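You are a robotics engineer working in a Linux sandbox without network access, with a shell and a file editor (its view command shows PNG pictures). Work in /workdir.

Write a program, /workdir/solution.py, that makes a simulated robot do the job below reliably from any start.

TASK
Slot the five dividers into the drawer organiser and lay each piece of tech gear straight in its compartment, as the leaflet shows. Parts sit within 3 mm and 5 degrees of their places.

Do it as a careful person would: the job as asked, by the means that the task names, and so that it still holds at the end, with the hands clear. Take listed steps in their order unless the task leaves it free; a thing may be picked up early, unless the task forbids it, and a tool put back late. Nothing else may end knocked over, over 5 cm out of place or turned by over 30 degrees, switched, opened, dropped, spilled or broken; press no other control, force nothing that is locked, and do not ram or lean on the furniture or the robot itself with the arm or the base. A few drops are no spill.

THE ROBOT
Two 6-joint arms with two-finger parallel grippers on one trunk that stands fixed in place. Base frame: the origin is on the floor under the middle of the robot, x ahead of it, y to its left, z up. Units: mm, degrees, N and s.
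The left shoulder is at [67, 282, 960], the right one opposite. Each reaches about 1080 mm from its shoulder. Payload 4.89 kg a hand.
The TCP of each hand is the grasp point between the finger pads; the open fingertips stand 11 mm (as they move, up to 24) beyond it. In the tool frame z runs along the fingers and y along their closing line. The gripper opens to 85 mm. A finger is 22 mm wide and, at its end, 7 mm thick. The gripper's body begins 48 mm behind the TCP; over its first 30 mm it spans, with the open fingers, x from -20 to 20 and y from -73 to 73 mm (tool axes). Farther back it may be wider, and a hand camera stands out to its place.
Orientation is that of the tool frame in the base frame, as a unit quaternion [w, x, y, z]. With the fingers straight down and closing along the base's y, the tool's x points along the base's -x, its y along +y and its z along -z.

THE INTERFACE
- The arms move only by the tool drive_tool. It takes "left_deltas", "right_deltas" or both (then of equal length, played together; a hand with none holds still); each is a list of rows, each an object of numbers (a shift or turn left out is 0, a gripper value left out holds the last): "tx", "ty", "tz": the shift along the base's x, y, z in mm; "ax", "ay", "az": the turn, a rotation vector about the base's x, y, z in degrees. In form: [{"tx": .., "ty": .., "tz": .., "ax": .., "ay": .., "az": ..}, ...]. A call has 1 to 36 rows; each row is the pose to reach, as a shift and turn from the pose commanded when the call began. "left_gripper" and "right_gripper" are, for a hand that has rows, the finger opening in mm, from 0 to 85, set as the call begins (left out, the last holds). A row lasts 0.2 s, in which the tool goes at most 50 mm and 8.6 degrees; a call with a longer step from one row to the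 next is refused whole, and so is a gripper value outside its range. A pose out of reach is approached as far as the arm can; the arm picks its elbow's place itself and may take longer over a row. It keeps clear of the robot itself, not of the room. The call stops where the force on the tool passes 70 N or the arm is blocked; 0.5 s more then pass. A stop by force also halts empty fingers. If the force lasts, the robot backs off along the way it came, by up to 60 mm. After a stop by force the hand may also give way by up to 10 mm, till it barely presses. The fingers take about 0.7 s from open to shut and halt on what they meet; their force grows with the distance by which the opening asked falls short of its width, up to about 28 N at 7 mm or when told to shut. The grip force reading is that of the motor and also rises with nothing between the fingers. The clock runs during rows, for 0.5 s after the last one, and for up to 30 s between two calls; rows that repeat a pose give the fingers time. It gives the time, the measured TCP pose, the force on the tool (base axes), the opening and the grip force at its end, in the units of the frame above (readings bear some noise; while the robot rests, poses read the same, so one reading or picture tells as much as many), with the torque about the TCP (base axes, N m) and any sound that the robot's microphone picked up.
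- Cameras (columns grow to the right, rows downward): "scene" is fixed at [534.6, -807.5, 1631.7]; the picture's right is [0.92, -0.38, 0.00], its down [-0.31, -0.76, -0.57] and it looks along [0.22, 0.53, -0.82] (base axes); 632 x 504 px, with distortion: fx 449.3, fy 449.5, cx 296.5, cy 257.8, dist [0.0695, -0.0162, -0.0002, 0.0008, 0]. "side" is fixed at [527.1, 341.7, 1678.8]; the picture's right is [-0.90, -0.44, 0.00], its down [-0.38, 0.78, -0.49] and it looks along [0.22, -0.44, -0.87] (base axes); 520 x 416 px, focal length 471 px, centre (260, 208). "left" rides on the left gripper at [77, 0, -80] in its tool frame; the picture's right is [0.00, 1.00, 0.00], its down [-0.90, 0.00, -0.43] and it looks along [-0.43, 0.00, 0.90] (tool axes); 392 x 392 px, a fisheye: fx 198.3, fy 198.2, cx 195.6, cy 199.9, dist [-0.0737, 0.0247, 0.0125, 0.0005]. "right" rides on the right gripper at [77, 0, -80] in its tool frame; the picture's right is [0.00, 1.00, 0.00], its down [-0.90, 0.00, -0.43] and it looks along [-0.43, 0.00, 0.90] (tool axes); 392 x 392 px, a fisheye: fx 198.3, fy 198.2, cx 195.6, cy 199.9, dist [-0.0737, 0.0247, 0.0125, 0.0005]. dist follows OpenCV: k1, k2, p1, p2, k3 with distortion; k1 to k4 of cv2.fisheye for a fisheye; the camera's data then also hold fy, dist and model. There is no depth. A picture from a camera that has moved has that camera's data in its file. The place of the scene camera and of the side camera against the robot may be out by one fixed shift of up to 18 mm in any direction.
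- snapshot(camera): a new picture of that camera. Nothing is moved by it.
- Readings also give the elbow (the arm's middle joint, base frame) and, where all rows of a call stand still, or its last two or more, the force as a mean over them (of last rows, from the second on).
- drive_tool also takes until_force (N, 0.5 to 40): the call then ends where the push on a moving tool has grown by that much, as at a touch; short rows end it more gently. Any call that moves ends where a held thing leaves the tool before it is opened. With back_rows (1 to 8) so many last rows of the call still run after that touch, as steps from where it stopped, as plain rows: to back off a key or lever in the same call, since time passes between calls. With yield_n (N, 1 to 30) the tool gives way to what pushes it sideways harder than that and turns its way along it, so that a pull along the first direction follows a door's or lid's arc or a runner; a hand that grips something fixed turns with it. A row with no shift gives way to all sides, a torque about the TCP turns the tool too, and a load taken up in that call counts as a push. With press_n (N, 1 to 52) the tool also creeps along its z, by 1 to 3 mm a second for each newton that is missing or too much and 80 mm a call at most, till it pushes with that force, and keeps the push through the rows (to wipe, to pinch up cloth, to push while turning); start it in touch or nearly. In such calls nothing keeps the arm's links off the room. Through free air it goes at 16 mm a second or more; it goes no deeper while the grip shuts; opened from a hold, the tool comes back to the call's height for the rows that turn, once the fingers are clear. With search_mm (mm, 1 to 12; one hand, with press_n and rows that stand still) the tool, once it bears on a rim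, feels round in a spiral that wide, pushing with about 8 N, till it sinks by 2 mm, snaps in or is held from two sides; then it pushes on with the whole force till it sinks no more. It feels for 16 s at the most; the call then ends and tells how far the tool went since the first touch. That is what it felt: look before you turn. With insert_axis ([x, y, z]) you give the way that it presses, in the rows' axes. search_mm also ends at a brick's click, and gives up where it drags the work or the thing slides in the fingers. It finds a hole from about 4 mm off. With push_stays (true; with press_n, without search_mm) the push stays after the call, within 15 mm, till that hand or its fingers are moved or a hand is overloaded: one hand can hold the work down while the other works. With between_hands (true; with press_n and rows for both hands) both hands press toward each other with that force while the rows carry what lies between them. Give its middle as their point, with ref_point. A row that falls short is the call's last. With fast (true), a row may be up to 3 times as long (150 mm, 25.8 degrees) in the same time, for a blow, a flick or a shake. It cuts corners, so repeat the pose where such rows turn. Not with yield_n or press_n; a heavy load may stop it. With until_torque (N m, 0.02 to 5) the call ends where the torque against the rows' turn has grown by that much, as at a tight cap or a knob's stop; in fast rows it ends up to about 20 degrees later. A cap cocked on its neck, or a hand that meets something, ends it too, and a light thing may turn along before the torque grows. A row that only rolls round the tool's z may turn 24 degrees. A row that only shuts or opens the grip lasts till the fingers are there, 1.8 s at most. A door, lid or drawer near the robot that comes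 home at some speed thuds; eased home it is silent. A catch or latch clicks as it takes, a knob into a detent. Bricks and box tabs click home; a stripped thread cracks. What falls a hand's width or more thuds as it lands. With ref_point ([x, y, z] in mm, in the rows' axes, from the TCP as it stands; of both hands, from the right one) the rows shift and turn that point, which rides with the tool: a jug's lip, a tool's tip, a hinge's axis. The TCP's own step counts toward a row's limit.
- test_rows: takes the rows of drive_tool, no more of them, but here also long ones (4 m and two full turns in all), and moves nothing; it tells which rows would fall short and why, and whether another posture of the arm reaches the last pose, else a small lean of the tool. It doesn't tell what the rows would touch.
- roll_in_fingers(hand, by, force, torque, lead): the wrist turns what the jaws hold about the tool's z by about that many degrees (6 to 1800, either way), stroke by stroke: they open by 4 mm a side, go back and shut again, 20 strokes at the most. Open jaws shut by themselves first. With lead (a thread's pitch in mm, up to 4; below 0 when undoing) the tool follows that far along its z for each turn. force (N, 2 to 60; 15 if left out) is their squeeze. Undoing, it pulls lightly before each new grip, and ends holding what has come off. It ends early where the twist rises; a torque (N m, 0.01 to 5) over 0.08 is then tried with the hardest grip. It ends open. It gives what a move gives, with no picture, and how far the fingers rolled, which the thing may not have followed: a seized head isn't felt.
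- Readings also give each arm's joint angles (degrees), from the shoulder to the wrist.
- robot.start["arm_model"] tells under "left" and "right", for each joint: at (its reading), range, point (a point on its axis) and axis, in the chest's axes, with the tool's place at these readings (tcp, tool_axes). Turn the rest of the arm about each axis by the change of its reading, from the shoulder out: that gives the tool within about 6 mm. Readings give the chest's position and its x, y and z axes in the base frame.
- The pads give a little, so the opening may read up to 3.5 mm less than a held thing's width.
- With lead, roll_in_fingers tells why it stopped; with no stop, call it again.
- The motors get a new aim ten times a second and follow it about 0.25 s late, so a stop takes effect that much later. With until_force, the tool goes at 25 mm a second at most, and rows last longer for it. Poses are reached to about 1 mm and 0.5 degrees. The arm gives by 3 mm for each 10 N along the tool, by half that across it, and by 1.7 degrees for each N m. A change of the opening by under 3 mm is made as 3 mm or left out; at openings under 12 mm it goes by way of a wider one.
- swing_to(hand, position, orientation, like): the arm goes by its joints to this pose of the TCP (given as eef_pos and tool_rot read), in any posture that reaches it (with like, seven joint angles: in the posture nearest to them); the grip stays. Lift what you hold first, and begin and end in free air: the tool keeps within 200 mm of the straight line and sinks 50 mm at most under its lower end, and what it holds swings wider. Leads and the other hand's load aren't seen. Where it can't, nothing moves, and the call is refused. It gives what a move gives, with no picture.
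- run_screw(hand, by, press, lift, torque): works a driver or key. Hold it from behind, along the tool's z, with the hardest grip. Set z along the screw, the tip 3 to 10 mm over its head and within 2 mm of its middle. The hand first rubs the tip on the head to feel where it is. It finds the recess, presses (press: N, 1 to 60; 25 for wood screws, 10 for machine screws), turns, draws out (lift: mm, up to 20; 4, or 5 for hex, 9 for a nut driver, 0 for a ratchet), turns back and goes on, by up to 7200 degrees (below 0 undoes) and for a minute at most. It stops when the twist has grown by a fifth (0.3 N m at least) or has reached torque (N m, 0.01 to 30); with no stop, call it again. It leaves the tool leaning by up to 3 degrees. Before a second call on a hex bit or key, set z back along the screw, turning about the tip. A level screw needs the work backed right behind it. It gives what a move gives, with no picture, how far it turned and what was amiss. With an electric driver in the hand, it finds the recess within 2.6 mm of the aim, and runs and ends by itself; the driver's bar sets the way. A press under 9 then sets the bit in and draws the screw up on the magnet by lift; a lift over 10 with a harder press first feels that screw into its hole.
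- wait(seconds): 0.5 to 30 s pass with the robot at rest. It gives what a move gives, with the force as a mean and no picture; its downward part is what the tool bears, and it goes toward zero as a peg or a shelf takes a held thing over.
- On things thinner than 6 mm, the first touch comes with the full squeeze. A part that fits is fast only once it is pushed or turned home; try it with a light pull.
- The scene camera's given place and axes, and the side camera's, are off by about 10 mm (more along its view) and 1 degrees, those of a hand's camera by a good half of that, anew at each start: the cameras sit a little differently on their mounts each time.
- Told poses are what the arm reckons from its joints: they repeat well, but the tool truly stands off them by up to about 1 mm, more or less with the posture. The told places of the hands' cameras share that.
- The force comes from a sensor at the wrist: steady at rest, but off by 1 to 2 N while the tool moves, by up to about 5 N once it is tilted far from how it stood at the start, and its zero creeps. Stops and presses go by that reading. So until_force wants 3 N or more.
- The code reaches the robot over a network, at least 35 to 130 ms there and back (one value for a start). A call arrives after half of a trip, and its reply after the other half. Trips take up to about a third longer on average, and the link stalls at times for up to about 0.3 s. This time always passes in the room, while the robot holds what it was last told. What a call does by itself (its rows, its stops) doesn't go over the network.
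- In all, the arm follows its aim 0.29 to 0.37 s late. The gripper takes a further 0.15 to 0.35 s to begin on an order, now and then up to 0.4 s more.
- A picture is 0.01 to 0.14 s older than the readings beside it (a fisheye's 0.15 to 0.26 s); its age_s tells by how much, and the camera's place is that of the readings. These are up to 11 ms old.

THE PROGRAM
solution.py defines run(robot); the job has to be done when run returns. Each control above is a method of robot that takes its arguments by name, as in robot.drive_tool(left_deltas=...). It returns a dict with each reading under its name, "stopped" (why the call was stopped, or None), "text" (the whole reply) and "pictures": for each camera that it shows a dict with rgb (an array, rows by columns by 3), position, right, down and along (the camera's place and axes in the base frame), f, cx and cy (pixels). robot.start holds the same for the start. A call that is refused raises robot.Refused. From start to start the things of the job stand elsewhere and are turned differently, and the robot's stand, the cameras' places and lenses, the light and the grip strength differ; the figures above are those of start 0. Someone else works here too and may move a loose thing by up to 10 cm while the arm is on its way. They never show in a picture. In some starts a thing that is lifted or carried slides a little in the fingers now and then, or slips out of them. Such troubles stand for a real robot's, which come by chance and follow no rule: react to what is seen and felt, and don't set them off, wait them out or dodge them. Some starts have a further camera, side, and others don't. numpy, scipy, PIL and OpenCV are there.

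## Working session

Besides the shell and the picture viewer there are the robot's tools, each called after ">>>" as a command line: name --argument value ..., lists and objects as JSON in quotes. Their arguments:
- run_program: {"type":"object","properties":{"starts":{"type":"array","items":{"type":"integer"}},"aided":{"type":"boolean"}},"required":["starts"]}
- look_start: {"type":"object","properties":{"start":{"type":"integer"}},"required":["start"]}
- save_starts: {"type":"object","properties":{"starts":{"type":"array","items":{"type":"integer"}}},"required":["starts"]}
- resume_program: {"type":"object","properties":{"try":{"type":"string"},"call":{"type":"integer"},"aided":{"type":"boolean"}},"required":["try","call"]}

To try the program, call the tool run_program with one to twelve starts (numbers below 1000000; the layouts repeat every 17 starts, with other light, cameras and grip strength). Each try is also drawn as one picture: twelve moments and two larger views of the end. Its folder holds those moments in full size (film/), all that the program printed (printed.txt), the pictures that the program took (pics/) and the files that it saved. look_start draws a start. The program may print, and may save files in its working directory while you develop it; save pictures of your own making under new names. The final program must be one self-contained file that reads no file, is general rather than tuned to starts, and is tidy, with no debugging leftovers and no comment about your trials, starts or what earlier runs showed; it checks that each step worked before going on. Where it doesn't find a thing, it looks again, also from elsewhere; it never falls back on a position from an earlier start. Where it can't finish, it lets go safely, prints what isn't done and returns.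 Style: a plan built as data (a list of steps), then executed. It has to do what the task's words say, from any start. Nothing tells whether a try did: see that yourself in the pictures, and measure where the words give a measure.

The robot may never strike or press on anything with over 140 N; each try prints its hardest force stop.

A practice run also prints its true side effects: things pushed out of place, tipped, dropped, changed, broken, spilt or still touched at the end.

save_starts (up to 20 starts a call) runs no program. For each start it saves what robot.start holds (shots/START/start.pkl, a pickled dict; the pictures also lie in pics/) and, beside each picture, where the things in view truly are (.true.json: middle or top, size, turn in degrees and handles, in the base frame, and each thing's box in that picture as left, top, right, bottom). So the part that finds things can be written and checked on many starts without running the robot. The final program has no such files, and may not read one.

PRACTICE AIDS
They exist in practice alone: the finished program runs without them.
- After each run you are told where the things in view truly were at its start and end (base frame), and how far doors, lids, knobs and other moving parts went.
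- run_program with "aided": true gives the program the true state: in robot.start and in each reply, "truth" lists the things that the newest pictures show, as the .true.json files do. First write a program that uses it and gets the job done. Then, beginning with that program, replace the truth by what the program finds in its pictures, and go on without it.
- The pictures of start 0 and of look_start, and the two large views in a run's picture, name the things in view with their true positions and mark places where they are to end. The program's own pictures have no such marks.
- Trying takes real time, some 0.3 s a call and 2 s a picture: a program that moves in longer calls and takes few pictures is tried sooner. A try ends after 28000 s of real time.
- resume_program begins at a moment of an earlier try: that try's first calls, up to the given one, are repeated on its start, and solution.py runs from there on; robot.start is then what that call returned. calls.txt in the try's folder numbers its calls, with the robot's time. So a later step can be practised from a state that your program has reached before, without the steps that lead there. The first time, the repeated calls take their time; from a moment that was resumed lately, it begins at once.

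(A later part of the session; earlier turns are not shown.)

```bash
cd /workdir && cat parts/e_finding.py parts/e_hunting.py
```

```text
# ---------------------------------------------------------------- finding the gear

def likeness(tints, tint):
    """How like one tint the tints are, from 0 to 1."""
    along = tints @ unit(np.array(tint))
    aside = np.linalg.norm(tints, axis=-1) ** 2 - along ** 2
    strength = np.tanh(1.3 * np.maximum(along, 0) / np.linalg.norm(tint))
    return strength * np.exp(-aside / (0.06 + 0.4 * np.abs(along)) ** 2)


class Map:
    """What the views show, from above, of a level rectangle round a centre."""
    STEP, YAWS = 3.0, range(0, 180, 10)

    def __init__(self, views, centre, reach, height):
        xs, ys = (np.arange(-r, r, self.STEP) for r in reach)
        self.grid = centre + np.stack(np.meshgrid(xs, ys, [0], indexing="ij"), -1)[:, :, 0]
        points = self.grid + height * UP
        shown = np.array([view.shows(points) for view in views], np.float32)
        self.weights = shown / np.maximum(shown.sum(0), 1)
        self.tints = np.array([view.tints(view.pixels(points)) for view in views])
        colours = np.array([lookup(cv2.GaussianBlur(view.rgb, (0, 0), 0.8), view.pixels(points)) for view in views])
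        dx, dy = np.gradient(colours, axis=(1, 2))
        slopes = [np.linalg.norm(dx * np.cos(a) + dy * np.sin(a), axis=-1) for a in np.radians(self.YAWS)]
        clear = np.tanh(np.maximum(slopes - np.roll(slopes, 9, 0), 0) / 10)
        self.edges = [cv2.dilate((way * self.weights).sum(0), np.ones((2, 2))) for way in clear]

    def blobs(self, thing):
        """The likeliest poses of the thing, by the colour and the four edges of its top."""
        def mean(layer, area):
            return cv2.filter2D(layer, -1, area / area.sum())

        offsets = np.moveaxis(np.mgrid[-22:23, -22:23], 0, -1) * self.STEP
        match, merits = (likeness(self.tints, thing.tint) * self.weights).sum(0), []
        for k, yaw in enumerate(self.YAWS):
            local = offsets @ turn(z=yaw)[:2, :2]
            beyond = np.concatenate([local, -local], -1) - np.tile(thing.size[:2], 2) / 2
            gap, side = beyond.max(-1), beyond.argmax(-1)
            edges = [mean(self.edges[(k + 9 * n) % 18], (np.abs(gap + 0.5) < 1.8) & (side == n)) for n in range(4)]
            colour = mean(match, gap < -3) - mean(match, (gap > 8) & (gap < 17))
            merits.append((colour + np.min(edges, 0) + np.mean(edges, 0)) / 3)
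        best, which = np.max(merits, 0), np.argmax(merits, 0)
        peaks = np.argwhere((best == cv2.dilate(best, np.ones((17, 17)))) & (best > max(0.25, 0.6 * best.max())))
        peaks = sorted(map(tuple, peaks), key=lambda peak: -best[peak])[:4]
        return [Frame(self.grid[peak], turn(z=self.YAWS[which[peak]])) for peak in peaks]


def mark_strength(thing, views, pose):
    """How clearly the thing's mark shows where this pose would have it, from -1 to 1."""
    middle, run, aside, weights = map(np.array, thing.mark)
    lines = middle + np.linspace(-1, 1, 9)[:, None] * run + np.array([0, -1, 1])[:, None, None] * aside
    levels = [lookup(view.rgb, view.pixels(pose(lines))).mean(1) @ weights
              for view in views if view.shows(pose(lines[0])).all()]
    return np.tanh(np.sum(np.reshape(levels, (-1, 3)) @ [1, -0.5, -0.5]) / max(len(levels), 1) / 25)


def colour_fill(thing, views, pose):
    """How far the thing's colour fills its outline, from 0 to 1."""
    points = pose(thing.middle + (thing.bulk.points[::3] - thing.middle) * np.array([0.3, 0.55, 0.8])[:, None, None])
    return np.mean([likeness(view.tints(view.pixels(points)), thing.tint).mean() for view in views
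                    if view.shows(points[0]).mean() > 0.5] or 0)


def clutter(thing, views, pose):
    """How far other colours than the table's lie round the thing's outline, from 0 to 1."""
    shares = []
    for view in views:
        _, pixels, normals, _ = view.edges(thing.shape, view.camera.inverse() @ pose)
        if len(pixels) > 30:
            middle = view.pixels(pose(thing.middle))
            outer = view.tints(middle + (pixels - middle) * 1.15 + 4 * normals)
            shares.append(np.tanh((outer[:, :2] ** 2).sum(1) / 0.05).mean())
    return np.mean(shares or 1)


def pinpoint(thing, views, guess, reach, yaws, screens=()):
    """The thing's pose near a guess, the right way round, and how well the views bear it out (0 to 1)."""
    def fit(start, near):
        start = search(thing.shape, views, start, near, 1.5, range(-4, 5, 2), screens=screens)
        return settle(thing.shape, views, start, screens=screens)

    pose, share = fit(search(thing.shape, views, guess, reach, 3, yaws, screens=screens), 3)
    if not thing.mark:
        return pose, share
    fits = [(pose, share), fit(pose @ flat(0, 0, thing.period / 2), 7.5)]
    fits = [(pose, share * (0.6 + 0.4 * mark_strength(thing, views, pose))) for pose, share in fits]
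    return max(fits, key=lambda fit: fit[1])


def candidates(things, views, centre, reach):
    """(merit, thing, pose) for whatever looks like one of the things within reach (x, y) of the centre."""
    low, high = (Map(views, centre, reach, height) for height in (19, 35))
    found = []
    for thing in things:
        outline = thing.shape.edges(300 * UP)[0]
        sway = 18 if thing.size[0] > 80 else 90
        yaws = [yaw + flip for yaw in range(-sway, sway + 1, 6) for flip in range(0, thing.period, 180)]
        for guess in (high if outline[:, 2].mean() > 27 else low).blobs(thing):
            pose, belief = pinpoint(thing, views, guess, 12, yaws)
            found.append((belief + 0.6 * (colour_fill(thing, views, pose) - clutter(thing, views, pose)), thing, pose))
    return [candidate for candidate in found if candidate[0] > 0.55]


def assign(found):
    """Gives each thing its best candidate that no other thing has a better claim to."""
    poses = {}
    for _, thing, pose in sorted(found, key=lambda candidate: -candidate[0]):
        taken = any(other.bulk.depth(there.inverse()(pose.p + 10 * UP)) < 8 for other, there in poses.items())
        if thing not in poses and not taken:
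            poses[thing] = pose
    return poses


# ---------------------------------------------------------------- finding a thing in any attitude

def top_pattern(thing, view, pose):
    """The fine detail on the thing's top, and which parts of it the view shows."""
    xs, ys = (np.arange(8 - size / 2, size / 2 - 7.5) for size in thing.size[:2])
    points = pose(np.stack(np.meshgrid(xs, ys, thing.size[2]), -1)[:, :, 0])
    colours = lookup(view.rgb, view.pixels(points))
    facing = unit(view.camera.p - points) @ pose.R[:, 2]
    detail = cv2.GaussianBlur(colours, (0, 0), 1) - cv2.GaussianBlur(colours, (0, 0), 3.5)
    return detail, (view.shows(points) & (facing > 0.3))[:, :, None]


def face_strength(thing, views, pose):
    """From -1 to 1, how clearly the pattern remembered from the thing's top shows; 0 if that side is hidden."""
    if thing.face is None:
        return 0
    strengths = []
    for detail, shown in (top_pattern(thing, view, pose) for view in views):
        if shown.mean() > 0.6:
            powers = [np.mean(shown * a * b) for a, b in ((detail, thing.face), (detail,) * 2, (thing.face,) * 2)]
            strengths.append(powers[0] / np.sqrt(powers[1] * powers[2] + 0.01))
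    return np.tanh(4 * (max(strengths) - 0.33)) if strengths else 0


def attitudes():
    """Rotations in steps of some 15 degrees, but for those that a half turn of a box would repeat."""
    ups = [up for up in itertools.product(range(-3, 4), range(4), range(4)) if 3 in np.abs(up)]
    return [turn(z=yaw) @ Rotation.align_vectors([UP], [up])[0].as_matrix() for up in ups for yaw in range(0, 360, 15)]


def rummage(shape, size, tint, views, centre, reach):
    """The likeliest poses, in any attitude, of a shape of this size and tint within reach of the centre."""
    def index(points):
        return (points / 3).round().astype(np.int32) @ [len(xs) * len(zs), len(zs), 1]

    half = np.linalg.norm(size) / 2 + 6
    xs, zs = np.arange(-reach - half, reach + half, 3), np.arange(-6, 2 * half + 50, 3)
    grid = centre + np.stack(np.meshgrid(xs, xs, zs, indexing="ij"), -1).reshape(-1, 3)
    volumes, colour, seen = [], 0, 1e-6
    for view in views:
        pixels = view.pixels(grid)
        inside = view.inside(pixels)
        maps = view.edge_maps(shape, 3.5 * view.focal[0] / np.linalg.norm(view.camera.p - centre))
        volumes.append(np.uint8([np.where(inside, 255 * lookup(layer, pixels), 60) for layer in maps[:8]]))
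        colour, seen = colour + likeness(view.tints(pixels), tint) * inside, seen + inside
    colour = np.float32(colour / seen)
    steps = range(-reach, reach + 1, 6)
    places = centre + np.array(list(itertools.product(steps, steps, range(0, 49, 6))))
    starts, middle, found = index(places - grid[0]), size[2] / 2 * UP, []
    core = middle + np.array(list(itertools.product((-0.4, -0.2, 0, 0.2, 0.4), (-0.3, 0.3), (-0.25, 0.25)))) * size
    corners = block(*size).corners
    for axes in attitudes():
        pose = Frame(-axes @ middle + np.abs(axes[2]) @ size / 2 * UP, axes)
        fill = colour[index(pose(core))[:, None] + starts].mean(0)
        likely, marks = np.flatnonzero(fill >= 0.6 * fill.max()), []
        for view, volume in zip(views, volumes):
            points, _, normals, lengths = view.edges(shape, view.camera.inverse() @ pose.shifted(centre))
            if len(points):
                some = np.searchsorted(lengths.cumsum(), np.linspace(0, 0.999, 24) * lengths.sum())
                offsets = ways(normals[some]) % 8 * len(grid) + index(pose(points[some]))
                marks.append(volume.ravel()[offsets[:, None] + starts[likely]])
        if marks:
            merits = np.vstack(marks).mean(0) / 255 + 0.5 * fill[likely] + 0.03 * (np.abs(axes[2]).max() > 0.999)
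            found.append((merits.max(), pose.shifted(places[likely[merits.argmax()]])))
    poses = []
    for _, pose in sorted(found, key=lambda candidate: -candidate[0]):
        apart = [np.linalg.norm(pose(corners)[:, None] - other(corners), axis=-1).min(1).mean() for other in poses]
        if len(poses) < 16 and min(apart, default=99) > 8:
            poses.append(pose)
    return poses


def refit(shape, views, guess, middle, screens, spreads=(6, 6, 6, 10, 10, 10)):
    """The pose in any attitude near the guess that fits the views best, and the share of edges that it explains."""
    cameras, pivot = [view.camera.inverse() for view in views], guess(middle)
    x, share, length = align(shape, views, lambda x: [camera @ about(pivot, nudge(x)) @ guess for camera in cameras],
                             spreads, (5, 4, 3, 2, 1.5, 1.5), screens)
    return about(pivot, nudge(x)) @ guess, share * (length > 40)


def divider_guesses(divider, views, centre, reach):
    """Finds pieces of a divider and tries all of it at every shift along each."""
    piece, half = Solid(block(72, 4, 28).corners), divider.size[0] / 2
    piece.keep(np.abs(piece.tangents[:, 0]) > 0.5)
    shifts, guesses = np.arange(30 - half, half - 30, 3)[:, None] * [1, 0, 0], []
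    for guess in rummage(Shape([piece]), (72, 4, 28), divider.tint, views, centre, reach):
        pose = refit(Shape([piece]), views, guess, divider.middle, (), (0.1 + 6 * (1 - np.abs(guess.R[:, 0]))).tolist() + [8] * 3)[0]
        merits = 0
        for view in views:
            points, _, normals, _ = view.edges(Shape([divider.bulk]), view.camera.inverse() @ pose)
            column, row = np.clip(view.pixels(pose(points + shifts[:, None])).round().astype(int), 0, len(view.rgb) - 1).T
            merits = merits + view.edge_maps(divider.shape, 2)[ways(normals)[:, None], row, column].sum(0)
        guesses.append(pose @ Frame(shifts[np.argmax(merits)]))
    return guesses


def best_pose(thing, views, guesses, scene):
    """Of the poses near the guesses, turned over in every way, the one that the views bear out best, and how well."""
    def judge(guess, *spreads):
        screens = [(solid, frame) for solid, frame in scene.obstacles if clearance(guess(thing.skin[::9]), [(solid, frame)]) < 15]
        pose, share = refit(thing.shape, views, guess, thing.middle, screens, *spreads)
        gap = clearance(pose(thing.skin), scene.obstacles + scene.grounds)
        signs = [face_strength(thing, views, pose @ flat(0, 0, yaw)) for yaw in (0, 180)]
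        marks = 0.15 * max(signs) + (0.15 * mark_strength(thing, views, pose) if thing.mark else 0)
        merit = share + 0.4 * colour_fill(thing, views, pose) + marks - 0.04 * np.clip(abs(gap) - 2, 0, 8)
        LOG("      ", f"{merit:.2f} share {share:.2f} fill {colour_fill(thing, views, pose):.2f} marks {marks:.2f} gap {gap:.1f}", pose(thing.middle).round(), pose.R[2].round(2), round(pose.yaw), bool(spreads), level=2)
        return merit + 0.02 * pose.R[2, 2] + 0.06 * bool(spreads), pose

    def best(fits, count):
        return sorted(fits, key=lambda fit: -fit[0])[:count]

    flips = [about(thing.middle, Frame(R=axes)) for axes in CUBE_TURNS if np.abs(thing.size @ np.abs(axes) - thing.size).max() < 8]
    fits = best([judge(pose @ flip) for _, pose in best(map(judge, guesses), 3) for flip in flips], 4)
    fits += [judge(pose, (6, 6, 1e-4, 1e-4, 1e-4, 10)) for pose in [laid_flat(thing, pose, scene) for _, pose in fits] if pose]
    merit, pose = best(fits, 1)[0]
    return pose, merit


def laid_flat(thing, pose, scene):
    """The pose that rests squarely on the table or on the organiser's floor, if this one nearly does."""
    lying = thing.lying(pose)[0]
    rest = pose @ lying
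    ground = max(frame.p[2] + solid.corners[:, 2].max() for solid, frame in scene.grounds
                 if solid.depth(frame.inverse()(rest.p) * [1, 1, 0]) < 1)
    if rest.R[2, 2] > 0.93 and abs(rest.p[2] - ground) < 4:
        return flat(*pose(thing.middle)[:2], rest.yaw, ground) @ lying.inverse()
    return None
```

```bash
cd /workdir && cat parts/f_grasps.py; echo ------------; cat parts/g_job.py
```

```text
# ---------------------------------------------------------------- choosing how to move a thing

MEETING = np.array([620, 0, TABLE + 210])
FINGER_ENDS = np.array([(x, y, tip_length(0)) for x in range(-11, 12) for y in (-7, 0, 7)])


@dataclass
class Scene:
    """Lists of (solid, frame): the hand must keep off the obstacles and grounds, and should off the fences."""
    obstacles: list
    grounds: list
    fences: list


@dataclass
class Grasp:
    """take and hold are the tool's pose in the thing's frame: as the fingers close, and once it is lifted."""
    cost: float
    take: Frame
    hold: Frame
    width: float
    arm: Arm = None
    opening: float = None


@dataclass
class Move:
    """A thing is taken by the first grasp and set down at the goal by the last; two hands pass it at the meeting."""
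    cost: float
    grasps: list
    goal: Frame
    meeting: Frame = None


def tool_on(grip, yaw, pitch, roll):
    """The tool's pose in a thing's frame with the pads on the grip and no fingertip below its height."""
    x, y, width, height = grip
    tip = tip_length(width)
    pads = Frame([x, y, 0], tool_axes(yaw, pitch, roll)) @ Frame([0, 0, 11 - tip])
    corners = pads([(a, b * (width / 2 + 5), tip) for a in (-11, 11) for b in (-1, 1)])
    return pads.shifted((height - corners[:, 2].min()) * UP)


def leaning(grips, pitches, rolls, frame=Frame()):
    """The grasps, plainest first, at a list of (cost, grip, yaw) with the tool leaning in every way."""
    return sorted((Grasp(cost + (pitch / 22) ** 2 + abs(pitch) / 40 + abs(roll) / 2.5,
                         frame @ tool_on(grip, yaw + flip, pitch, roll), frame @ tool_on(grip, yaw + flip, pitch, 0), grip[2])
                   for cost, grip, yaw in grips for flip in (0, 180) for pitch in pitches for roll in rolls),
                  key=lambda grasp: grasp.cost)


@lru_cache(maxsize=None)
def upright_grasps(thing):
    """The grasps with which the thing can be set down the right way up."""
    x, y, width, height = thing.grip
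    length, _, top = thing.size
    shifts = np.linspace(-1, 1, 9 if thing.crest else 3) if thing.play else [0]
    grips = [(abs(shift) * 1.5, (x + shift * thing.play, y, width, height), 0) for shift in shifts]
    if not thing.crest:
        grips.append((2.5, (x, y, width, (height + top - 9) / 2), 0))
    if length < 70:
        grips += [(4 * (length > width) + abs(shift) / 4, (0, y + shift, length, height), 90) for shift in (0, -4, 4)]
    return leaning(grips, (-45, -30, -20, -10, 0, 10, 20, 30, 45), (-16, -12, -8, -4, 0, 4, 8, 12, 16))


def lying_grasps(thing):
    """Grasps from above on the thing as it lies now."""
    def grip_at(axes, along, height):
        frame = lying @ Frame(R=axes)
        pad = [(along + x, 0, height + z) for x in (-9, 0, 9) for z in (1, 2, 8, 15)]
        spans = np.hstack([solid.span(frame([along, -1e4, height]), frame(pad)) for solid in thing.body])
        ys = (spans[:, spans[0] < spans[1]] - 1) * 1e4
        return (*axes[:2] @ [along, (ys.max() + ys.min()) / 2, 0], np.ptp(ys), height) if ys.size else None

    lying, size = thing.lying(thing.pose)
    heights = (-4, 0.8) if size[2] < 10 else (max(4, size[2] - 45), max(size[2] - 26, size[2] / 2 - 2))
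    grips = [(abs(shift) + rank, grip_at(turn(z=yaw), shift * min(span / 3, 72), height), yaw)
             for yaw, span in ((0, size[0]), (90, size[1])) for shift in (-1, -0.5, 0, 0.5, 1)
             for rank, height in enumerate(heights)]
    return leaning([way for way in grips if way[1] and way[1][2] < 70], range(-45, 46, 15), (-12, 0, 12), lying)


def crowding(gap):
    return max(0, 5 - gap) ** 2 / 6 if gap > 0.2 else np.inf


def taking(grasp, arm, thing, scene):
    """The grasp as this arm would make it on the thing where it lies, or None."""
    tool = thing.pose @ grasp.take
    if tool.R[2, 2] > -0.55 or not arm.reaches(tool, tool.shifted(35 * UP)) \
            or hand_clearance(tool, grasp.width, scene.grounds) < 0.2:
        return None
    obstacles = scene.obstacles + [(solid, thing.pose) for solid in thing.body]
    slant = 14 * abs(grasp.take.R[:, 1] @ grasp.hold.R[:, 2])
    cost, _, opening = min((crowding(hand_clearance(tool, opening, obstacles)), -opening, opening)
                           for opening in np.minimum(grasp.width + slant + np.array([4, 7, 10, 14]), 85))
    cost += max(0, -hand_clearance(tool, opening, scene.fences)) / 15 + arm.posture(tool)[2] / 600
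    cost += 8 * max(0, tool.R[2, 2] - grasp.take.R[2, 2])
    return replace(grasp, cost=grasp.cost + cost, arm=arm, opening=opening) if cost < np.inf else None


def leaving(grasp, arm, goal, scene):
    """The cost of setting a thing down at the goal with this grasp."""
    tool = goal @ grasp.hold
    if tool.R[2, 2] > -0.55 or not arm.reaches(tool, tool.shifted(45 * UP)) \
            or hand_clearance(tool, grasp.width, scene.grounds) < 0.2:
        return np.inf
    return arm.posture(tool)[2] / 600 + crowding(hand_clearance(tool, grasp.width + 3, scene.obstacles)) / 3


def best_carry(arm, thing, grasps, goals, scene, limit=np.inf):
    """The cheapest move of one arm to one of a list of (cost, goal), or None if none costs less than the limit."""
    best = None
    for grasp in grasps if goals else ():
        if grasp.cost + goals[0][0] >= limit:
            break
        grasp = taking(grasp, arm, thing, scene)
        for extra, goal in goals if grasp else ():
            cost = grasp.cost + extra
            if cost < limit and (cost := cost + leaving(grasp, arm, goal, scene)) < limit:
                best, limit = Move(cost, [grasp], goal), cost
    return best


def meeting_place(first, second):
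    """Where a thing can be for two hands to hold it at once by these grasps, or None."""
    ahead, across = first.hold.R[:, 2] + second.hold.R[:, 2], (second.hold.R[:, 2] - first.hold.R[:, 2]) * first.arm.side
    if not -0.7 < first.hold.R[:, 2] @ second.hold.R[:, 2] < 0.3:
        return None
    for (still, opening), (moving, room) in itertools.permutations(((first.hold, first.width), (second.hold, second.width))):
        obstacles = [(solid, still) for solid in gripper_solids(round(opening))]
        if any(hand_clearance(moving @ Frame([0, 0, -back]), min(room + wider, 85), obstacles) < 5
               for back, wider in ((0, 0), (0, 20), (30, 20))):
            return None
    for lean in (0, 20, 40, -15):
        axes = turn(y=-lean) @ np.array([np.cross(unit(ahead), unit(across)), unit(across), -unit(ahead)])
        meeting = Frame(MEETING - axes @ (first.hold.p + second.hold.p) / 2, axes)
        if all(grasp.arm.reaches(meeting @ grasp.hold) for grasp in (first, second)):
            return meeting
    return None


def best_exchange(giver, taker, thing, grasps, goals, scene, limit=np.inf):
    """The cheapest move in which one hand passes the thing to the other, or None if none costs less than the limit."""
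    firsts = list(itertools.islice(filter(None, (taking(grasp, giver, thing, scene) for grasp in grasps)), 200))
    seconds = [(grasp.cost + extra + leaving(grasp, taker, goal, scene), replace(grasp, arm=taker), goal)
               for grasp in (upright_grasps(thing) if firsts else ()) if np.allclose(grasp.take.R, grasp.hold.R)
               for extra, goal in goals]
    seconds = {id(grasp.hold): (cost, grasp, goal) for cost, grasp, goal in sorted(seconds, key=lambda way: -way[0])}
    moves = [Move(first.cost + cost, [first, second], goal) for first in firsts for cost, second, goal in seconds.values()]
    for move in sorted(moves, key=lambda move: move.cost):
        if move.cost >= limit:
            break
        move.meeting = meeting_place(*move.grasps)
        if move.meeting:
            return move
    return None


def rake_pose(arm, thing, way, shift, scene):
    """Where shut, leaning fingers bear on the thing's far top edge so as to draw it along a level way, or None."""
    frame = flat(*thing.pose(thing.middle)[:2], np.degrees(np.arctan2(way[1], way[0])))
    skin = frame.inverse()(thing.pose(thing.skin))
    far, top = skin[np.abs(skin[:, 1] - shift) < 12, 0].min(), skin[:, 2].max()
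    own = [(solid, thing.pose) for solid in thing.body]
    for overhang, lean, flip in itertools.product((5, 3, 1, -1, -3), (26, 14), (1, -1)):
        tool = frame @ Frame([far - overhang, shift, top], turn(y=-lean) @ tool_axes(90 - 90 * flip))
        tool = tool @ Frame([-11 * flip, 0, -tip_length(0)])
        sinks = np.arange(0, 14, 0.5)
        sink = next((z for z in sinks if clearance(tool.shifted(-z * UP)(FINGER_ENDS), own) < 0), None)
        if sink and arm.reaches(tool, tool.shifted(30 * UP)) and hand_clearance(tool.shifted(-sink * UP), 0, scene.obstacles) > 0.6:
            return tool.shifted(-sink * UP)
    return None

------------

# ---------------------------------------------------------------- the job

CRUISE = 56         # the hand and its load travel this high over the table
TRIES = 6
RACK_VIEWS = [(160, -40, 230, 150), (110, 60, 230, 0), (130, -120, 200, 0)]
SURVEY_VIEWS = [(0, 330, 290, 90), (160, 330, 290, 90), (60, 330, 290, 0)]


def offset(pose, goal, period):
    """How far (mm) and by how much turned (degrees) a pose lies from a goal."""
    between = goal.inverse() @ pose
    return np.hypot(*between.p[:2]), abs(wrap(between.yaw, period))


class Job:
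    """What is known of the table, and the steps that change it."""

    def __init__(self, robot):
        self.right, self.left = self.arms = Arm(robot, "right"), Arm(robot, "left")
        self.dividers, self.gear = dividers(), gear()
        self.rack = self.leaflet = self.busy = None
        self.sightings = []

    # ---- getting about

    def obstacles(self, arm, but=None):
        """(solid, frame) of all that stands on the table."""
        fixed = [(solid, frame) for solids, frame in
                 ((TRAY_WALLS, arm.tray), (RACK_PARTS, self.rack), ([LEAFLET_STAND], self.leaflet))
                 for solid in solids if frame]
        return fixed + [(thing.bulk, thing.pose) for thing in self.dividers + self.gear
                        if thing.pose and thing is not but]

    def fences(self):
        """Nothing is known of the table beyond the outermost gear."""
        ys = [thing.pose.p[1] for thing in self.gear if thing.pose] + [self.right.tray.p[1] - 400]
        return [(box((0, 2000), (-300, -60), (0, 130), 1000), flat(0, min(ys), 0, TABLE))]

    def use(self, arm):
        """Parks the other arm, so that this one has the table to itself."""
        if self.busy is not arm:
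            self.park(self.left if arm is self.right else self.right)
            self.busy = arm

    def park(self, arm):
        self.travel(arm, Frame([500, arm.side * 500, TABLE + 250], tool_axes(0)), 120)

    def travel(self, arm, goal, height=CRUISE, opening=None):
        """Rises, crosses the table, round the leaflet if need be, and comes down to the goal."""
        def raised(pose):
            return arm.within(pose.shifted(max(0, TABLE + height - pose(outline)[:, 2].min()) * UP))

        outline = arm.outline()
        route = [raised(arm.aim), raised(goal)]
        leaflet = [(LEAFLET_STAND, self.leaflet)] if self.leaflet else []
        if any(clearance(pose(outline), leaflet) < 12 for pose in arm.line(*route)[:-1]):
            lane = self.leaflet.p[0] - 200
            route[1:1] = [pose.shifted([min(0, lane - pose.p[0]), 0, 0]) for pose in route]
        arm.go(route[0], *route, route[-1], goal, opening=opening)

    def views(self, arm, origin, places, opening=None):
        """Pictures from each (x, y, height, yaw) of a frame on the table."""
        self.use(arm)
        views = []
        for x, y, height, yaw in places:
            self.travel(arm, arm.viewpoint(origin([x, y, 0]), height, yaw), opening=opening)
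            views.append(arm.look())
        return views

    # ---- finding things

    def find_tray(self, arm):
        for place in ((680, -160, 320, 0), (680, -260, 320, 0), (680, -60, 320, 0), (620, -160, 320, 0)):
            view, = self.views(arm, Frame(TABLE * UP), [place])
            guess = search(TRAY, [view], flat(place[0] + 50, place[1], 0, TABLE), (104, 168), 8,
                           range(-15, 16, 3), range(-27, 28, 9))
            camera = view.camera.inverse()
            if align(TRAY, [view], lambda x: [camera @ guess @ nudge(x)], (9, 9, 9, 2, 2, 2), (6, 4, 3, 2))[1] > 0.75:
                return guess.at_height(TABLE)
        raise Trouble("the organiser wasn't found")

    def take_bearings(self, arm):
        """Feels how high the organiser's floor lies, then calibrates the hand's camera on its rim."""
        self.use(arm)
        guess = self.right.tray or self.find_tray(arm)
        over = Frame(guess([-50, 110 * arm.side, 70]), tool_axes(0))
        arm.go(arm.within(over.shifted(90 * UP)), over, over.shifted(-28 * UP), opening=0)
        if not arm.feel(over.shifted(-60 * UP), 4):
            raise Trouble("the organiser's floor wasn't felt")
        guess = guess.at_height(arm.pose.p[2] - tip_length(0) - FLOOR)
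        arm.go(over, opening=85, rest=0)
        heading, views = arm.posture(over)[0], []
        for more in (0, 30):
            views += self.views(arm, guess, [(x, y + 30 * arm.side, height + more, heading + roll)
                                             for roll, x, y, height in CALIBRATION_VIEWS])
            mount, tray, share = calibrate(TRAY, views, guess)
            LOG(arm.name, mount.p.round(2), rotvec(mount.R).round(2), tray.p.round(2), round(tray.yaw, 2), share)
            if share > 0.8:
                arm.mount, arm.tray = mount, tray
                return
        raise Trouble(f"the {arm.name} camera couldn't be calibrated")

    def find_rack(self):
        arm = self.right
        TAG("rack")
        views = self.views(arm, arm.tray, RACK_VIEWS)
        guess = search(RACK, views, arm.tray @ flat(160, 0, -90, 4), (32, 130), 4, range(-12, 13, 2))
        self.rack, share = settle(RACK, views, guess, (4, 3, 2, 1.5))
        LOG("rack", self.rack.p.round(1), round(self.rack.yaw, 2), share)
        if share < 0.6:
            raise Trouble("the rack wasn't found")
        for k, divider in enumerate(self.dividers):
            divider.pose = self.rack @ flat(0, RACK_PITCH * k)
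        screens = [(divider.bulk, divider.pose) for divider in self.dividers]
        guess = search(LEAFLET, views, flat(990, arm.tray.p[1], 0, arm.tray.p[2]), (40, 150), 5, (-3, 0, 3),
                       screens=screens)
        self.leaflet, share = settle(LEAFLET, views, guess, (6, 4, 3, 2), screens)
        LOG("leaflet", self.leaflet.p.round(1), round(self.leaflet.yaw, 2), share)

    def survey(self, arm):
        TAG("survey")
        views = self.views(arm, arm.tray, [(x, y * arm.side, z, yaw * arm.side) for x, y, z, yaw in SURVEY_VIEWS])
        self.sightings += candidates(self.gear, views, arm.tray([110, arm.side * 370, 0]), (270, 210))
        poses = assign(self.sightings)
        for thing in self.gear:
            thing.pose = poses.get(thing)
        LOG("survey", [thing.name for thing in poses])

    # ---- moving one thing

    def choose(self, thing):
        """The best grasp and the pose that it brings the thing to: its place, or a spot that the other arm reaches."""
        arms = self.arms if thing.tint else [self.right]
        ways = [best_grasp(arm, thing, arm.tray @ thing.place, self.obstacles(arm, thing), self.fences())
                for arm in arms]
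        ways = sorted(filter(None, ways), key=lambda way: way[0].cost)
        if thing.tint and thing.pose.p[1] > self.left.tray([0, 300, 0])[1] and not (ways and ways[0][0].cost < 5):
            arm = self.left
            obstacles = self.obstacles(arm, thing)
            spots = [arm.tray @ flat(x, y) for x in (-40, 20) for y in (260, 280)]
            spot = max(spots, key=lambda spot: clearance(spot(block(130, 120, 30, 10).points), obstacles))
            ways = [way for way in [best_grasp(arm, thing, spot, obstacles, self.fences())] if way] + ways
        if not ways:
            raise Trouble("no way to take it was found")
        return ways[0]

    def sight(self, thing, grasp):
        """Brings the open hand over the thing and looks where it lies. Tells whether it has stayed put."""
        arm, before = grasp.arm, thing.pose
        self.use(arm)
        TAG("top " + thing.name)
        tool = before @ grasp.take
        self.travel(arm, arm.viewpoint(before.p, 170 + 50 * (not thing.tint), split(tool.R)[0]), opening=85)
        arm.look()
        self.travel(arm, arm.within(tool @ Frame([0, 0, -50])), opening=85)
        TAG("hover " + thing.name)
        if thing.tint:
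            pose, belief = pinpoint(thing, [arm.look()], before, 12, range(-9, 10, 3))
        else:
            pose, belief = settle(thing.shape, [arm.look()], before, (6, 4, 3, 2))
        LOG("  sight", (before.inverse() @ pose).p.round(1), round((before.inverse() @ pose).yaw, 1), round(belief, 2))
        NOTE(pose=(pose.p, pose.R))
        if belief < 0.5:
            raise Setback("it isn't where it was")
        if thing.tint:
            thing.pose = pose

    def take(self, thing, grasp):
        arm, tool = grasp.arm, thing.pose @ grasp.take
        arm.go(tool @ Frame([0, 0, -45]), opening=grasp.opening, rest=5)
        if arm.feel(tool, 5):
            raise Setback("the fingers met something")
        arm.go(tool)
        arm.set_fingers(max(0, grasp.width - (4.5 if thing.soft else 10)))
        LOG("  closed", arm.opening, arm.squeeze, arm.force.round(1), arm.torque.round(2))
        if not -3.7 < arm.opening - grasp.width < 3:
            raise Setback("the fingers didn't close on it")
        arm.load = grasp.hold.inverse()(thing.bulk.points)
        TAG("closed " + thing.name)
        self.held(thing, arm, grasp.hold)
        arm.go(arm.within(tool.shifted(30 * UP)), speed=0.3)

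    def held(self, thing, arm, hold):
        view = arm.look()
        tool = view.camera.inverse() @ view.tool
        x, share, length = align(thing.shape, [view], lambda x: [tool @ nudge(x) @ hold.inverse()],
                                 (4, 0.7, 4, 1.5, 6, 2), (6, 4, 3, 2, 1.5))
        LOG("  held", x.round(1), round(share, 2), round(length), "truth", ERR(thing, view.tool @ hold.inverse()))
        NOTE(hold=(hold.p, hold.R))
        return hold @ nudge(x).inverse()

    def ease_in(self, arm, tool, goal):
        """Brings a divider's ends past the rim, stepping along it away from an end that is caught there."""
        free = arm.twist()
        arm.go(tool.shifted(25 * UP), speed=0.1)
        for _ in range(8):
            twist = (arm.twist() - free) @ goal.R[:, 1]
            LOG("  twist", round(twist, 2))
            if abs(twist) < 0.12:
                return tool
            tool = tool.shifted(0.8 * np.sign(twist) * goal.R[:, 0])
            arm.go(tool.shifted(25 * UP), rest=3)
        return tool

    def set_down(self, thing, grasp, goal):
        arm, hold = grasp.arm, grasp.hold
        self.travel(arm, (goal @ hold).shifted(52 * UP))
        TAG("over " + thing.name)
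        self.held(thing, arm, hold)
        tool = goal @ hold
        arm.go(tool.shifted(36 * UP))
        if not thing.tint:
            tool = self.ease_in(arm, tool, goal)
        stopped = arm.feel(tool.shifted(-4 * UP), 4 if thing.tint else 6)
        LOG("  down", stopped, (arm.pose.p - tool.p).round(1), arm.opening)
        arm.load, thing.pose = None, goal
        arm.set_fingers(grasp.width + 3)
        arm.go(arm.aim.shifted(45 * UP), speed=0.3)

    def inspect(self, thing, arm):
        TAG("check " + thing.name)
        heading = arm.posture(arm.aim)[0]
        views = self.views(arm, Frame(thing.pose.p), [(0, 0, 175, heading + roll) for roll in (-80, 80)], 85)
        screens = self.obstacles(arm, thing)
        pose, share = settle(thing.shape, views, thing.pose, (4, 3, 2, 1.5), screens if thing.tint else ())
        LOG("  check", (thing.pose.inverse() @ pose).p.round(1), round((thing.pose.inverse() @ pose).yaw, 1), round(share, 2), "truth", ERR(thing, thing.pose))
        NOTE(pose=(thing.pose.p, thing.pose.R))
        thing.pose = pose

    def put_in(self, thing):
        for _ in range(4):
            grasp, goal = self.choose(thing)
            LOG(thing.name, grasp.arm.name, "cost", round(grasp.cost, 1), "open", grasp.opening, np.round(np.hstack(split((thing.pose @ grasp.take).R))), grasp.take.p.round(1))
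            try:
                self.sight(thing, grasp)
                self.take(thing, grasp)
                self.set_down(thing, grasp, goal)
                self.inspect(thing, grasp.arm)
            except Setback as setback:
                LOG("  SETBACK", setback)
                if not RECOVER(self, thing, grasp):
                    return
            if offset(thing.pose, grasp.arm.tray @ thing.place, thing.period)[0] < 20:
                thing.done = True
                return


def plan(job):
    """The steps, each as (what it does, method, arguments)."""
    return [
        ("calibrate the right hand", job.take_bearings, job.right),
        ("find the dividers", job.find_rack),
        ("find the gear on the right", job.survey, job.right),
        ("calibrate the left hand", job.take_bearings, job.left),
        ("find the gear on the left", job.survey, job.left),
        *[(f"slot in {thing.name}", job.put_in, thing) for thing in job.dividers],
        *[(f"lay in the {thing.name}", job.put_in, thing) for thing in job.gear],
    ]


def run(robot):
    job = Job(robot)
    for what, step, *arguments in plan(job):
        try:
            step(*arguments)
        except Trouble as trouble:
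            print(f"Not done: {what}: {trouble}")
            return
    job.park(job.busy)
```

```bash
cd /workdir && cat devrun.py; echo ------; cat off.py; echo ------; cat t5.py; echo -----; cat t14.py; echo ----; cat t9.py; cat chaos_off.json; ls runs
```

```text
"""dev wrapper: logs, tags, view metadata"""
import core, pickle, numpy as np, traceback, time
np.set_printoptions(suppress=True, linewidth=200)
STATE=dict(tag='',t=0,truth=None,calls=0); SHOTS=[]
def LOG(*a): print(f"[{STATE['calls']}]",*a,file=open('log.txt','a'))
KEY={'green carton':'green','white carton':'white','mouse':'mouse','battery case':'orange','phone clamp':'clamp','card safe':'yellow','action camera':'camera','power bank':'purple','tripod':'tripod','microphone':'shotgun'}
def TRUE(thing,near):
    key=KEY.get(thing.name) or thing.name[:-2]
    c=[t for t in STATE['truth'] or [] if key in t['name']]
    return min(c,key=lambda t:np.linalg.norm(t['centre']-near)) if c else None
def ERR(thing,pose):
    c=pose([-3*(thing.name=='tripod'),0,thing.size[2]/2]); t=TRUE(thing,c)
    return t and f"{((t['centre']-c)@pose.R).round(1)} {core.wrap(t['yaw']-pose.yaw,180):.0f} {t['size']}"
def RECOVER(job,thing,grasp):
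    a=grasp.arm; spot=a.pose.p*[1,1,0]+[0,0,a.tray.p[2]]; LOG('  lost at',a.pose.p,a.opening,a.asked); at=a.pose
    TAG('lost '+thing.name); a.load=None; a.look(); a.go(a.within(a.aim.shifted(core.UP*70)),opening=85 if a.aim.p[2]>800 else grasp.opening)
    h=a.posture(a.aim)[0]; thing.pose=None
    try:
        for x,y,z,yaw in [(0,0,260,0),(-20,90,200,-90),(-20,-90,200,90),(-90,0,190,0),(50,0,210,0)]:
            job.travel(a,a.viewpoint(np.minimum(spot,[900,1e4,1e4])+[x,y,0],z,h+yaw),opening=85); a.look()
            NOTE(at=(at.p,at.R),world=[(t.name,t.pose.p,t.pose.R) for t in job.dividers+job.gear if t.pose],rack=(job.rack.p,job.rack.R),leaflet=(job.leaflet.p,job.leaflet.R))
    except core.Setback: pass
    t=TRUE(thing,spot); LOG('  landed',t)
    if t is None: return False
    z=t['centre'][2]-thing.size[2]/2
    if abs(z-740)<0.8 and t['tilt']<2:
        thing.pose=core.flat(*t['centre'][:2],t['yaw'],z-740+a.tray.p[2]); return True
    return False
core.ERR,core.RECOVER=ERR,RECOVER
def TAG(t): STATE['tag']=t
def NOTE(**k): SHOTS[-1].update(k)
core.LOG,core.TAG,core.NOTE=LOG,TAG,NOTE
class Spy:
    def __init__(s,r): s.r=r; s.start=r.start; s.Refused=r.Refused; STATE['truth']=r.start.get('truth')
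    def __getattr__(s,n):
        f=getattr(s.r,n)
        def g(*a,**k):
            rep=f(*a,**k); STATE['calls']+=1; STATE['t']=rep.get('t',STATE['t'])
            if rep.get('truth'): STATE['truth']=rep['truth']
            if n=='snapshot': STATE['pic']=rep['pictures'][k['camera']]; STATE['ptruth']=rep.get('truth')
            if rep.get('stopped') and "row's line" not in rep['stopped']: LOG('   STOP',rep['stopped'][:200])
            if 'sound' in rep.get('text','').lower() or 'heard' in rep.get('text','').lower(): LOG('   SOUND',[l for l in rep['text'].split('\n') if 'sound' in l.lower() or 'heard' in l.lower()])
            return rep
        return g
_look=core.Arm.look
def look(a):
    v=_look(a)
    SHOTS.append(dict(hand=a.name,tag=STATE['tag'],call=STATE['calls'],pic=STATE['pic'],p=a.pose.p,R=a.pose.R,w=a.opening,truth=STATE['ptruth'],mount=(a.mount.p,a.mount.R),tray=(a.tray.p,a.tray.R) if a.tray else None))
    return v
core.Arm.look=look
import json,os
CFG=json.load(open('/workdir/chaos.json')) if os.path.exists('/workdir/chaos.json') else {}
RNG=np.random.default_rng()
_set_down=core.Job.set_down
def set_down(job,thing,grasp,goal,*a,**k):
    """test only: lets go of the thing somewhere on the way"""
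    n=STATE.setdefault('drops',{}); arm=grasp.arm
    if n.get(thing.name,0)<CFG.get('each',1) and RNG.random()<CFG.get('gear' if thing.tint else 'dividers',0):
        n[thing.name]=n.get(thing.name,0)+1
        end=(goal@grasp.hold).shifted(52*core.UP); start=arm.aim.at_height(end.p[2]); rows=arm.line(start,end)
        k=int(len(rows)*min(1.0,RNG.uniform(CFG.get('from',0.15),1.25))); k=max(k,1)
        job.travel(arm,rows[k-1]); LOG('  CHAOS drop at',k,'of',len(rows))
        load,arm.load=arm.load,None
        arm.drive(rows[k:k+2]+[rows[min(k+1,len(rows)-1)]]*5,min(85,grasp.width+22))
        raise core.Setback('it slipped out of the fingers')
    return _set_down(job,thing,grasp,goal,*a,**k)
core.Job.set_down=set_down
_put=core.Job.put_in
def put_in(job,thing):
    try: _put(job,thing)
    except core.Trouble as t:
        LOG('  GAVE UP',thing.name,t); job.busy.load=None
if CFG: core.Job.put_in=put_in
def run(robot):
    t=time.process_time()
    try: core.run(Spy(robot))
    except Exception: print(traceback.format_exc())
    LOG('end, cpu',round(time.process_time()-t),'pictures',len(SHOTS))
    pickle.dump(SHOTS,open('shots.pkl','wb'))
------
"""offline helpers"""
from core import *
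import pickle,json,glob,time
from mont import mont
class FakeArm:
    def __init__(s,name='right'): s.name=name; s.mount=Frame(); s.pose=Frame(); s.opening=85
def view_file(f,arm=None,opening=85):
    arm=arm or FakeArm()
    d=json.load(open(f[:-4]+'.json')); d['rgb']=cv2.imread(f)[:,:,::-1].copy()
    v=View(d,arm); v.tool=v.told@CAMERA_IN_TOOL.inverse(); v.opening=opening
    return v
def view_shot(s,arm):
    arm.pose=Frame(s['p'],s['R']); arm.opening=s['w']; return View(s['pic'],arm)
def draw(v,things,scale=3,crop=None,screens=()):
    im=cv2.resize(np.clip(v.rgb,0,255).astype(np.uint8)[:,:,::-1],None,fx=scale,fy=scale,interpolation=cv2.INTER_CUBIC)
    for k,(sh,fr) in enumerate(things):
        _,px,_,_=v.edges(sh,v.camera.inverse()@fr,screens)
        for p in px: cv2.circle(im,tuple(((p+.5)*scale*16-8).astype(int).tolist()),12,[(0,0,255),(0,255,0),(255,0,0),(0,255,255),(255,0,255)][k%5],-1,cv2.LINE_AA,4)
    if crop is not None:
        c=(v.pixels(np.array(crop[0],float))*scale).astype(int); r=int(crop[1]*scale)
        im=cv2.copyMakeBorder(im,1500,1500,1500,1500,cv2.BORDER_CONSTANT)[c[1]+1500-r:c[1]+1500+r,c[0]+1500-r:c[0]+1500+r]
    return im
def load(run):
    S=pickle.load(open(f'runs/{run}/shots.pkl','rb')); arms={}
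    for s in S:
        a=arms.setdefault(s['hand'],FakeArm(s['hand'])); a.mount=Frame(*s['mount']); a.tray=Frame(*s['tray'])
        s['view']=view_shot(s,a)
    return S
def bgr(v): return np.clip(v.rgb,0,255).astype(np.uint8)[:,:,::-1]
def ortho(v,fr,half=(60,40),res=4,z=0):
    """rectified picture, local x to the right, local y up"""
    xs=np.arange(-half[0],half[0],1/res); ys=np.arange(half[1],-half[1],-1/res)
    X,Y=np.meshgrid(xs,ys); P=fr(np.stack([X,Y,np.full_like(X,z)],-1))
    return np.clip(lookup(v.rgb,v.pixels(P),cv2.INTER_CUBIC),0,255).astype(np.uint8)[:,:,::-1].copy()
RUNS=['008_start1','008_start3','009_start0','009_start7','009_start8','009_start11','009_start14']
def tpose(s,key):
    t=[t for t in s['truth'] if key in t['name']][0]
    return flat(*t['centre'][:2],t['yaw'],s['tray'][0][2]),t['size']
def grid(im,half,res):
    for x in range(-int(half[0])//10*10,int(half[0]),10):
        for y in range(-int(half[1])//10*10,int(half[1]),10):
            cv2.circle(im,(int((x+half[0])*res),int((half[1]-y)*res)),2 if x==0 and y==0 else 1,(0,255,255),-1)
    return im
KEY={'green carton':'green','white carton':'white','mouse':'mouse','battery case':'orange','phone clamp':'clamp','card safe':'yellow','action camera':'camera','power bank':'purple','tripod':'tripod','microphone':'shotgun'}
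def load2(run):
    S=pickle.load(open(f'runs/{run}/shots.pkl','rb'))
    for s in S:
        a=FakeArm(s['hand']); a.mount=Frame(*s['mount']); a.tray=Frame(*s['tray']) if s['tray'] else None
        s['view']=view_shot(s,a); s['run']=run
    return S
def truth_of(s,th,near=None):
    key=KEY.get(th.name) or th.name[:-2]; c=[t for t in s['truth'] or [] if key in t['name']]
    if not c: return None
    return min(c,key=lambda t:np.linalg.norm(t['centre']-(s['p'] if near is None else near)))
def true_frame(t,th,z=None):
    return flat(*t['centre'][:2],t['yaw'],t['foot_top_z'][0] if z is None else z)@flat(3*(th.name=='tripod'),0)
def groups(S,kind,name):
    """runs of consecutive shots with that tag"""
    out=[]; last=-9
    for k,s in enumerate(S):
        if s['tag']==f'{kind} {name}':
            if k!=last+1: out.append([])
            out[-1].append(s); s['k']=k; last=k
    return out
------
from off import *
import sys
KEY={'green carton':'green','white carton':'white','mouse':'mouse','battery case':'orange','phone clamp':'clamp','card safe':'yellow','action camera':'camera','power bank':'purple','tripod':'tripod','microphone':'shotgun'}
G=gear()
for r in sys.argv[1:] or RUNS:
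    S=load(r); found=[]; t=time.time()
    for hand,side in (('right',-1),('left',1)):
        V=[s['view'] for s in S if s['hand']==hand and s['tag']=='survey']
        found+=candidates(G,V,V[0].arm.tray([110,side*370,0]),(270,210))
    P=assign(found); out=[]
    for g in G:
        ms=sorted([round(m,2) for m,th,p in found if th is g and (g not in P or p is P[g] or np.linalg.norm(p.p-P[g].p)>15)],reverse=True)
        if g not in P: out.append(f'{g.name}:MISSING{ms}'); continue
        if g.name in KEY:
            f,_=tpose(S[0],KEY[g.name]); d=f.inverse()@P[g]; e=np.linalg.norm(d.p[:2]-([3,0] if g.name=='tripod' else 0)); y=wrap(d.yaw,g.period)
            out.append(f"{g.name[:6]}{list(map(float,ms[:2]))}"+(f' ERR{e:.0f},{y:.0f}' if e>3 or abs(y)>3 else ''))
        else: out.append(f"{g.name[:6]}{list(map(float,ms[:2]))}@{P[g].p[0]:.0f},{P[g].p[1]:.0f},{P[g].yaw:.0f}")
    print(r,round(time.time()-t),' '.join(out),flush=True)
-----
from off import *
import sys,os
G={t.name:t for t in gear()+dividers()}
if not os.path.exists('faces.pkl'):
    F={}
    for r in ('015_start2','015_start4','015_start6'):
        S=load2(r)
        for th in gear():
            g=groups(S,'top',th.name)
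            if g:
                top=g[0][0]; p,sh=settle(th.shape,[top['view']],Frame(*S[top['k']+1]['pose']))
                d,shown=top_pattern(th,top['view'],p)
                if sh>.5 and shown.all(): F[r,th.name]=d
                print(r,th.name,round(sh,2),d.std().round(2))
    pickle.dump(F,open('faces.pkl','wb'))
F=pickle.load(open('faces.pkl','rb'))
def case(g):
    for s in g:
        a=FakeArm(s['hand']); a.mount=Frame(*s['mount']); a.tray=Frame(*s['tray']); s['view']=view_shot(s,a)
    s=g[-1]; th=G[s['tag'][5:]]; tray=Frame(*s['tray'])
    th.face=F.get((s['run'],th.name),F.get(('015_start4',th.name),F.get(('015_start2',th.name))))
    world=[(G[n],Frame(p,R)) for n,p,R in s['world']]
    V=[s['view'] for s in g[1:]]
    t2,sh=settle(TRAY,V,search(TRAY,V,tray,60,4,range(-9,10,3)))
    if sh>.5 and np.linalg.norm(t2.p-tray.p)>5:
        d=t2@tray.inverse(); world=[(o,d@f if np.abs(tray.inverse()(f.p)[:2]/[120,182]).max()<1 else f) for o,f in world]; tray=t2
    known=[(Shape(TRAY_WALLS),tray),(Shape(RACK_PARTS),Frame(*s['rack']))]+[(o.shape if o.tint else Shape([o.bulk]),f) for o,f in world]
    for v in V: v.discount(known)
    obs=[(so,f) for sh,f in known for so in sh.solids]
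    return th,V,Frame(*s['at']).at_height(tray.p[2]).p,(truth_of(s,th) if th.name in KEY else None),obs,tray
def judge(th,V,p,sh,obs,tray):
    floor=[(box((-500,500),(-900,900),(-50,0),1000),tray),(block(240,364,FLOOR,1000),tray)]
    gap=clearance(p(np.vstack([np.r_[s.points,s.corners] for s in th.body])),obs+floor)
    return sh,colour_merit(th,V,p),face_strength(th,V,p),mark_strength(th,V,p) if th.mark else 0,gap,p.R[2,2]
def total(j): return j[0]+.4*j[1]+.15*j[2]+.1*j[3]-.04*max(abs(j[4])-2,0)+.02*j[5]
if __name__=='__main__':
    D=pickle.load(open('drops.pkl','rb'))
    for k in map(int,sys.argv[1:]):
        th,V,c,t,obs,tray=case([dict(s) for s in D[k]]); t0=time.time()
        P=rummage(th.shape,th.size,th.tint,V,c,90); t1=time.time()
        def fit(g,**k):
            near=[(s,f) for s,f in obs if s.depth(f.inverse()(g(th.middle)))<75]
            p,sh=refit(th,V,g,near,**k); j=judge(th,V,p,sh,obs,tray); return total(j),p,j
        R=sorted([fit(g) for g in P],key=lambda r:-r[0])
        R=sorted([fit(f) for r in R[:3] for f in flips(th,r[1])],key=lambda r:-r[0])
        def show(r): return f"{r[0]:.2f} e{np.linalg.norm(r[1](th.middle-[3*(th.name=='tripod'),0,0])-(t['centre'] if t else c)):.0f} t{np.degrees(np.arccos(r[1].R[2,2])):.0f} y{r[1].yaw:.0f} {np.round(r[2][:5],2).tolist()}"
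        nxt=[r for r in R if np.linalg.norm(rotvec(r[1].R.T@R[0][1].R))>20]
        print(k,th.name,round(t1-t0),round(time.time()-t1),t and (t['tilt'],t['yaw']),show(R[0]),'|',show(nxt[0]),flush=True)
        cv2.imwrite(f'v/h{k}.png',draw(V[0],[(th.shape,R[0][1])],2,(R[0][1](th.middle),55)))
----
from off import *
import sys
def truth_world(k):
    T={}
    for f in glob.glob(f'shots/{k}/pics/*.true.json'):
        for t in json.load(open(f))['things']: T[t['name'],tuple(t['centre'])]=t
    return list(T.values())
for k in map(int,sys.argv[1:]):
    class R: start=pickle.load(open(f'shots/{k}/start.pkl','rb'))
    arms=[Arm(R,'right'),Arm(R,'left')]; W=truth_world(k); G=gear(); Dv=dividers()
    t=[t for t in W if 'organiser' in t['name']][0]; tray=flat(*t['centre'][:2],t['yaw']+90,740)
    for d,t in zip(Dv,sorted([t for t in W if 'divider' in t['name']],key=lambda t:t['centre'][0])): d.pose=flat(*t['centre'][:2],t['yaw'],744)
    rack=Dv[0].pose
    for g in G:
        c=[t for t in W if g.name in KEY and KEY[g.name] in t['name']]
        if c: g.pose=flat(*c[0]['centre'][:2],c[0]['yaw'],740)@flat(3*(g.name=='tripod'),0)
    out=[]; t0=time.time()
    for th in Dv+G:
        if th.pose is None: th.pose=tray@th.place; continue
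        obs=[(s,tray) for s in TRAY_WALLS]+[(s,rack) for s in RACK_PARTS]+[(o.bulk,o.pose) for o in Dv+G if o is not th and o.pose is not None]
        c=[b for b in (best_grasp(a,th,tray@th.place,obs,[]) for a in (arms if th.tint else arms[:1])) if b]
        def show(g):
            z=g.take.R[:,2]; y=g.take.R[:,1]; roll=np.degrees(np.arcsin(y[2])); pitch=np.degrees(np.arcsin(g.hold.R[2,0]))
            return f"{g.arm.name[0]}{g.cost:.1f}"+(f" p{pitch:.0f}" if abs(pitch)>1 else '')+(f" r{roll:.0f}" if abs(roll)>1 else '')+(f" s{g.take.p[0]:.0f}" if not th.tint and abs(g.take.p[0])>8 else '')
        if c:
            g=min(c,key=lambda b:b[0].cost)[0]
            if g.cost>1.5: out.append(th.name[:7]+th.name[-1]*(not th.tint)+':'+show(g))
        else:
            b=best_grasp(arms[1 if th.pose.p[1]>tray.p[1] else 0],th,tray@flat(-40,270),[o for o in obs if np.linalg.norm(o[1].p-tray([-40,270,0]))>130],[])
            out.append(th.name[:7]+':RELAY '+(show(b[0]) if b else 'NONE'))
        th.pose=tray@th.place
    print(k,round(time.time()-t0),'|'.join(out),flush=True)
{"gear":0.85,"dividers":0,"from":0.3}
002_start9
003_start0
004_start2
005_start2
006_start5
007_start0
007_start1
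007_start10
007_start12
008_start1
008_start3
009_start0
009_start11
009_start14
009_start7
009_start8
010_start3
011_start0
012_start0
012_start3
013_start0
014_start1
014_start3
015_start2
015_start4
015_start6
016_start3
016_start4
017_start7
```

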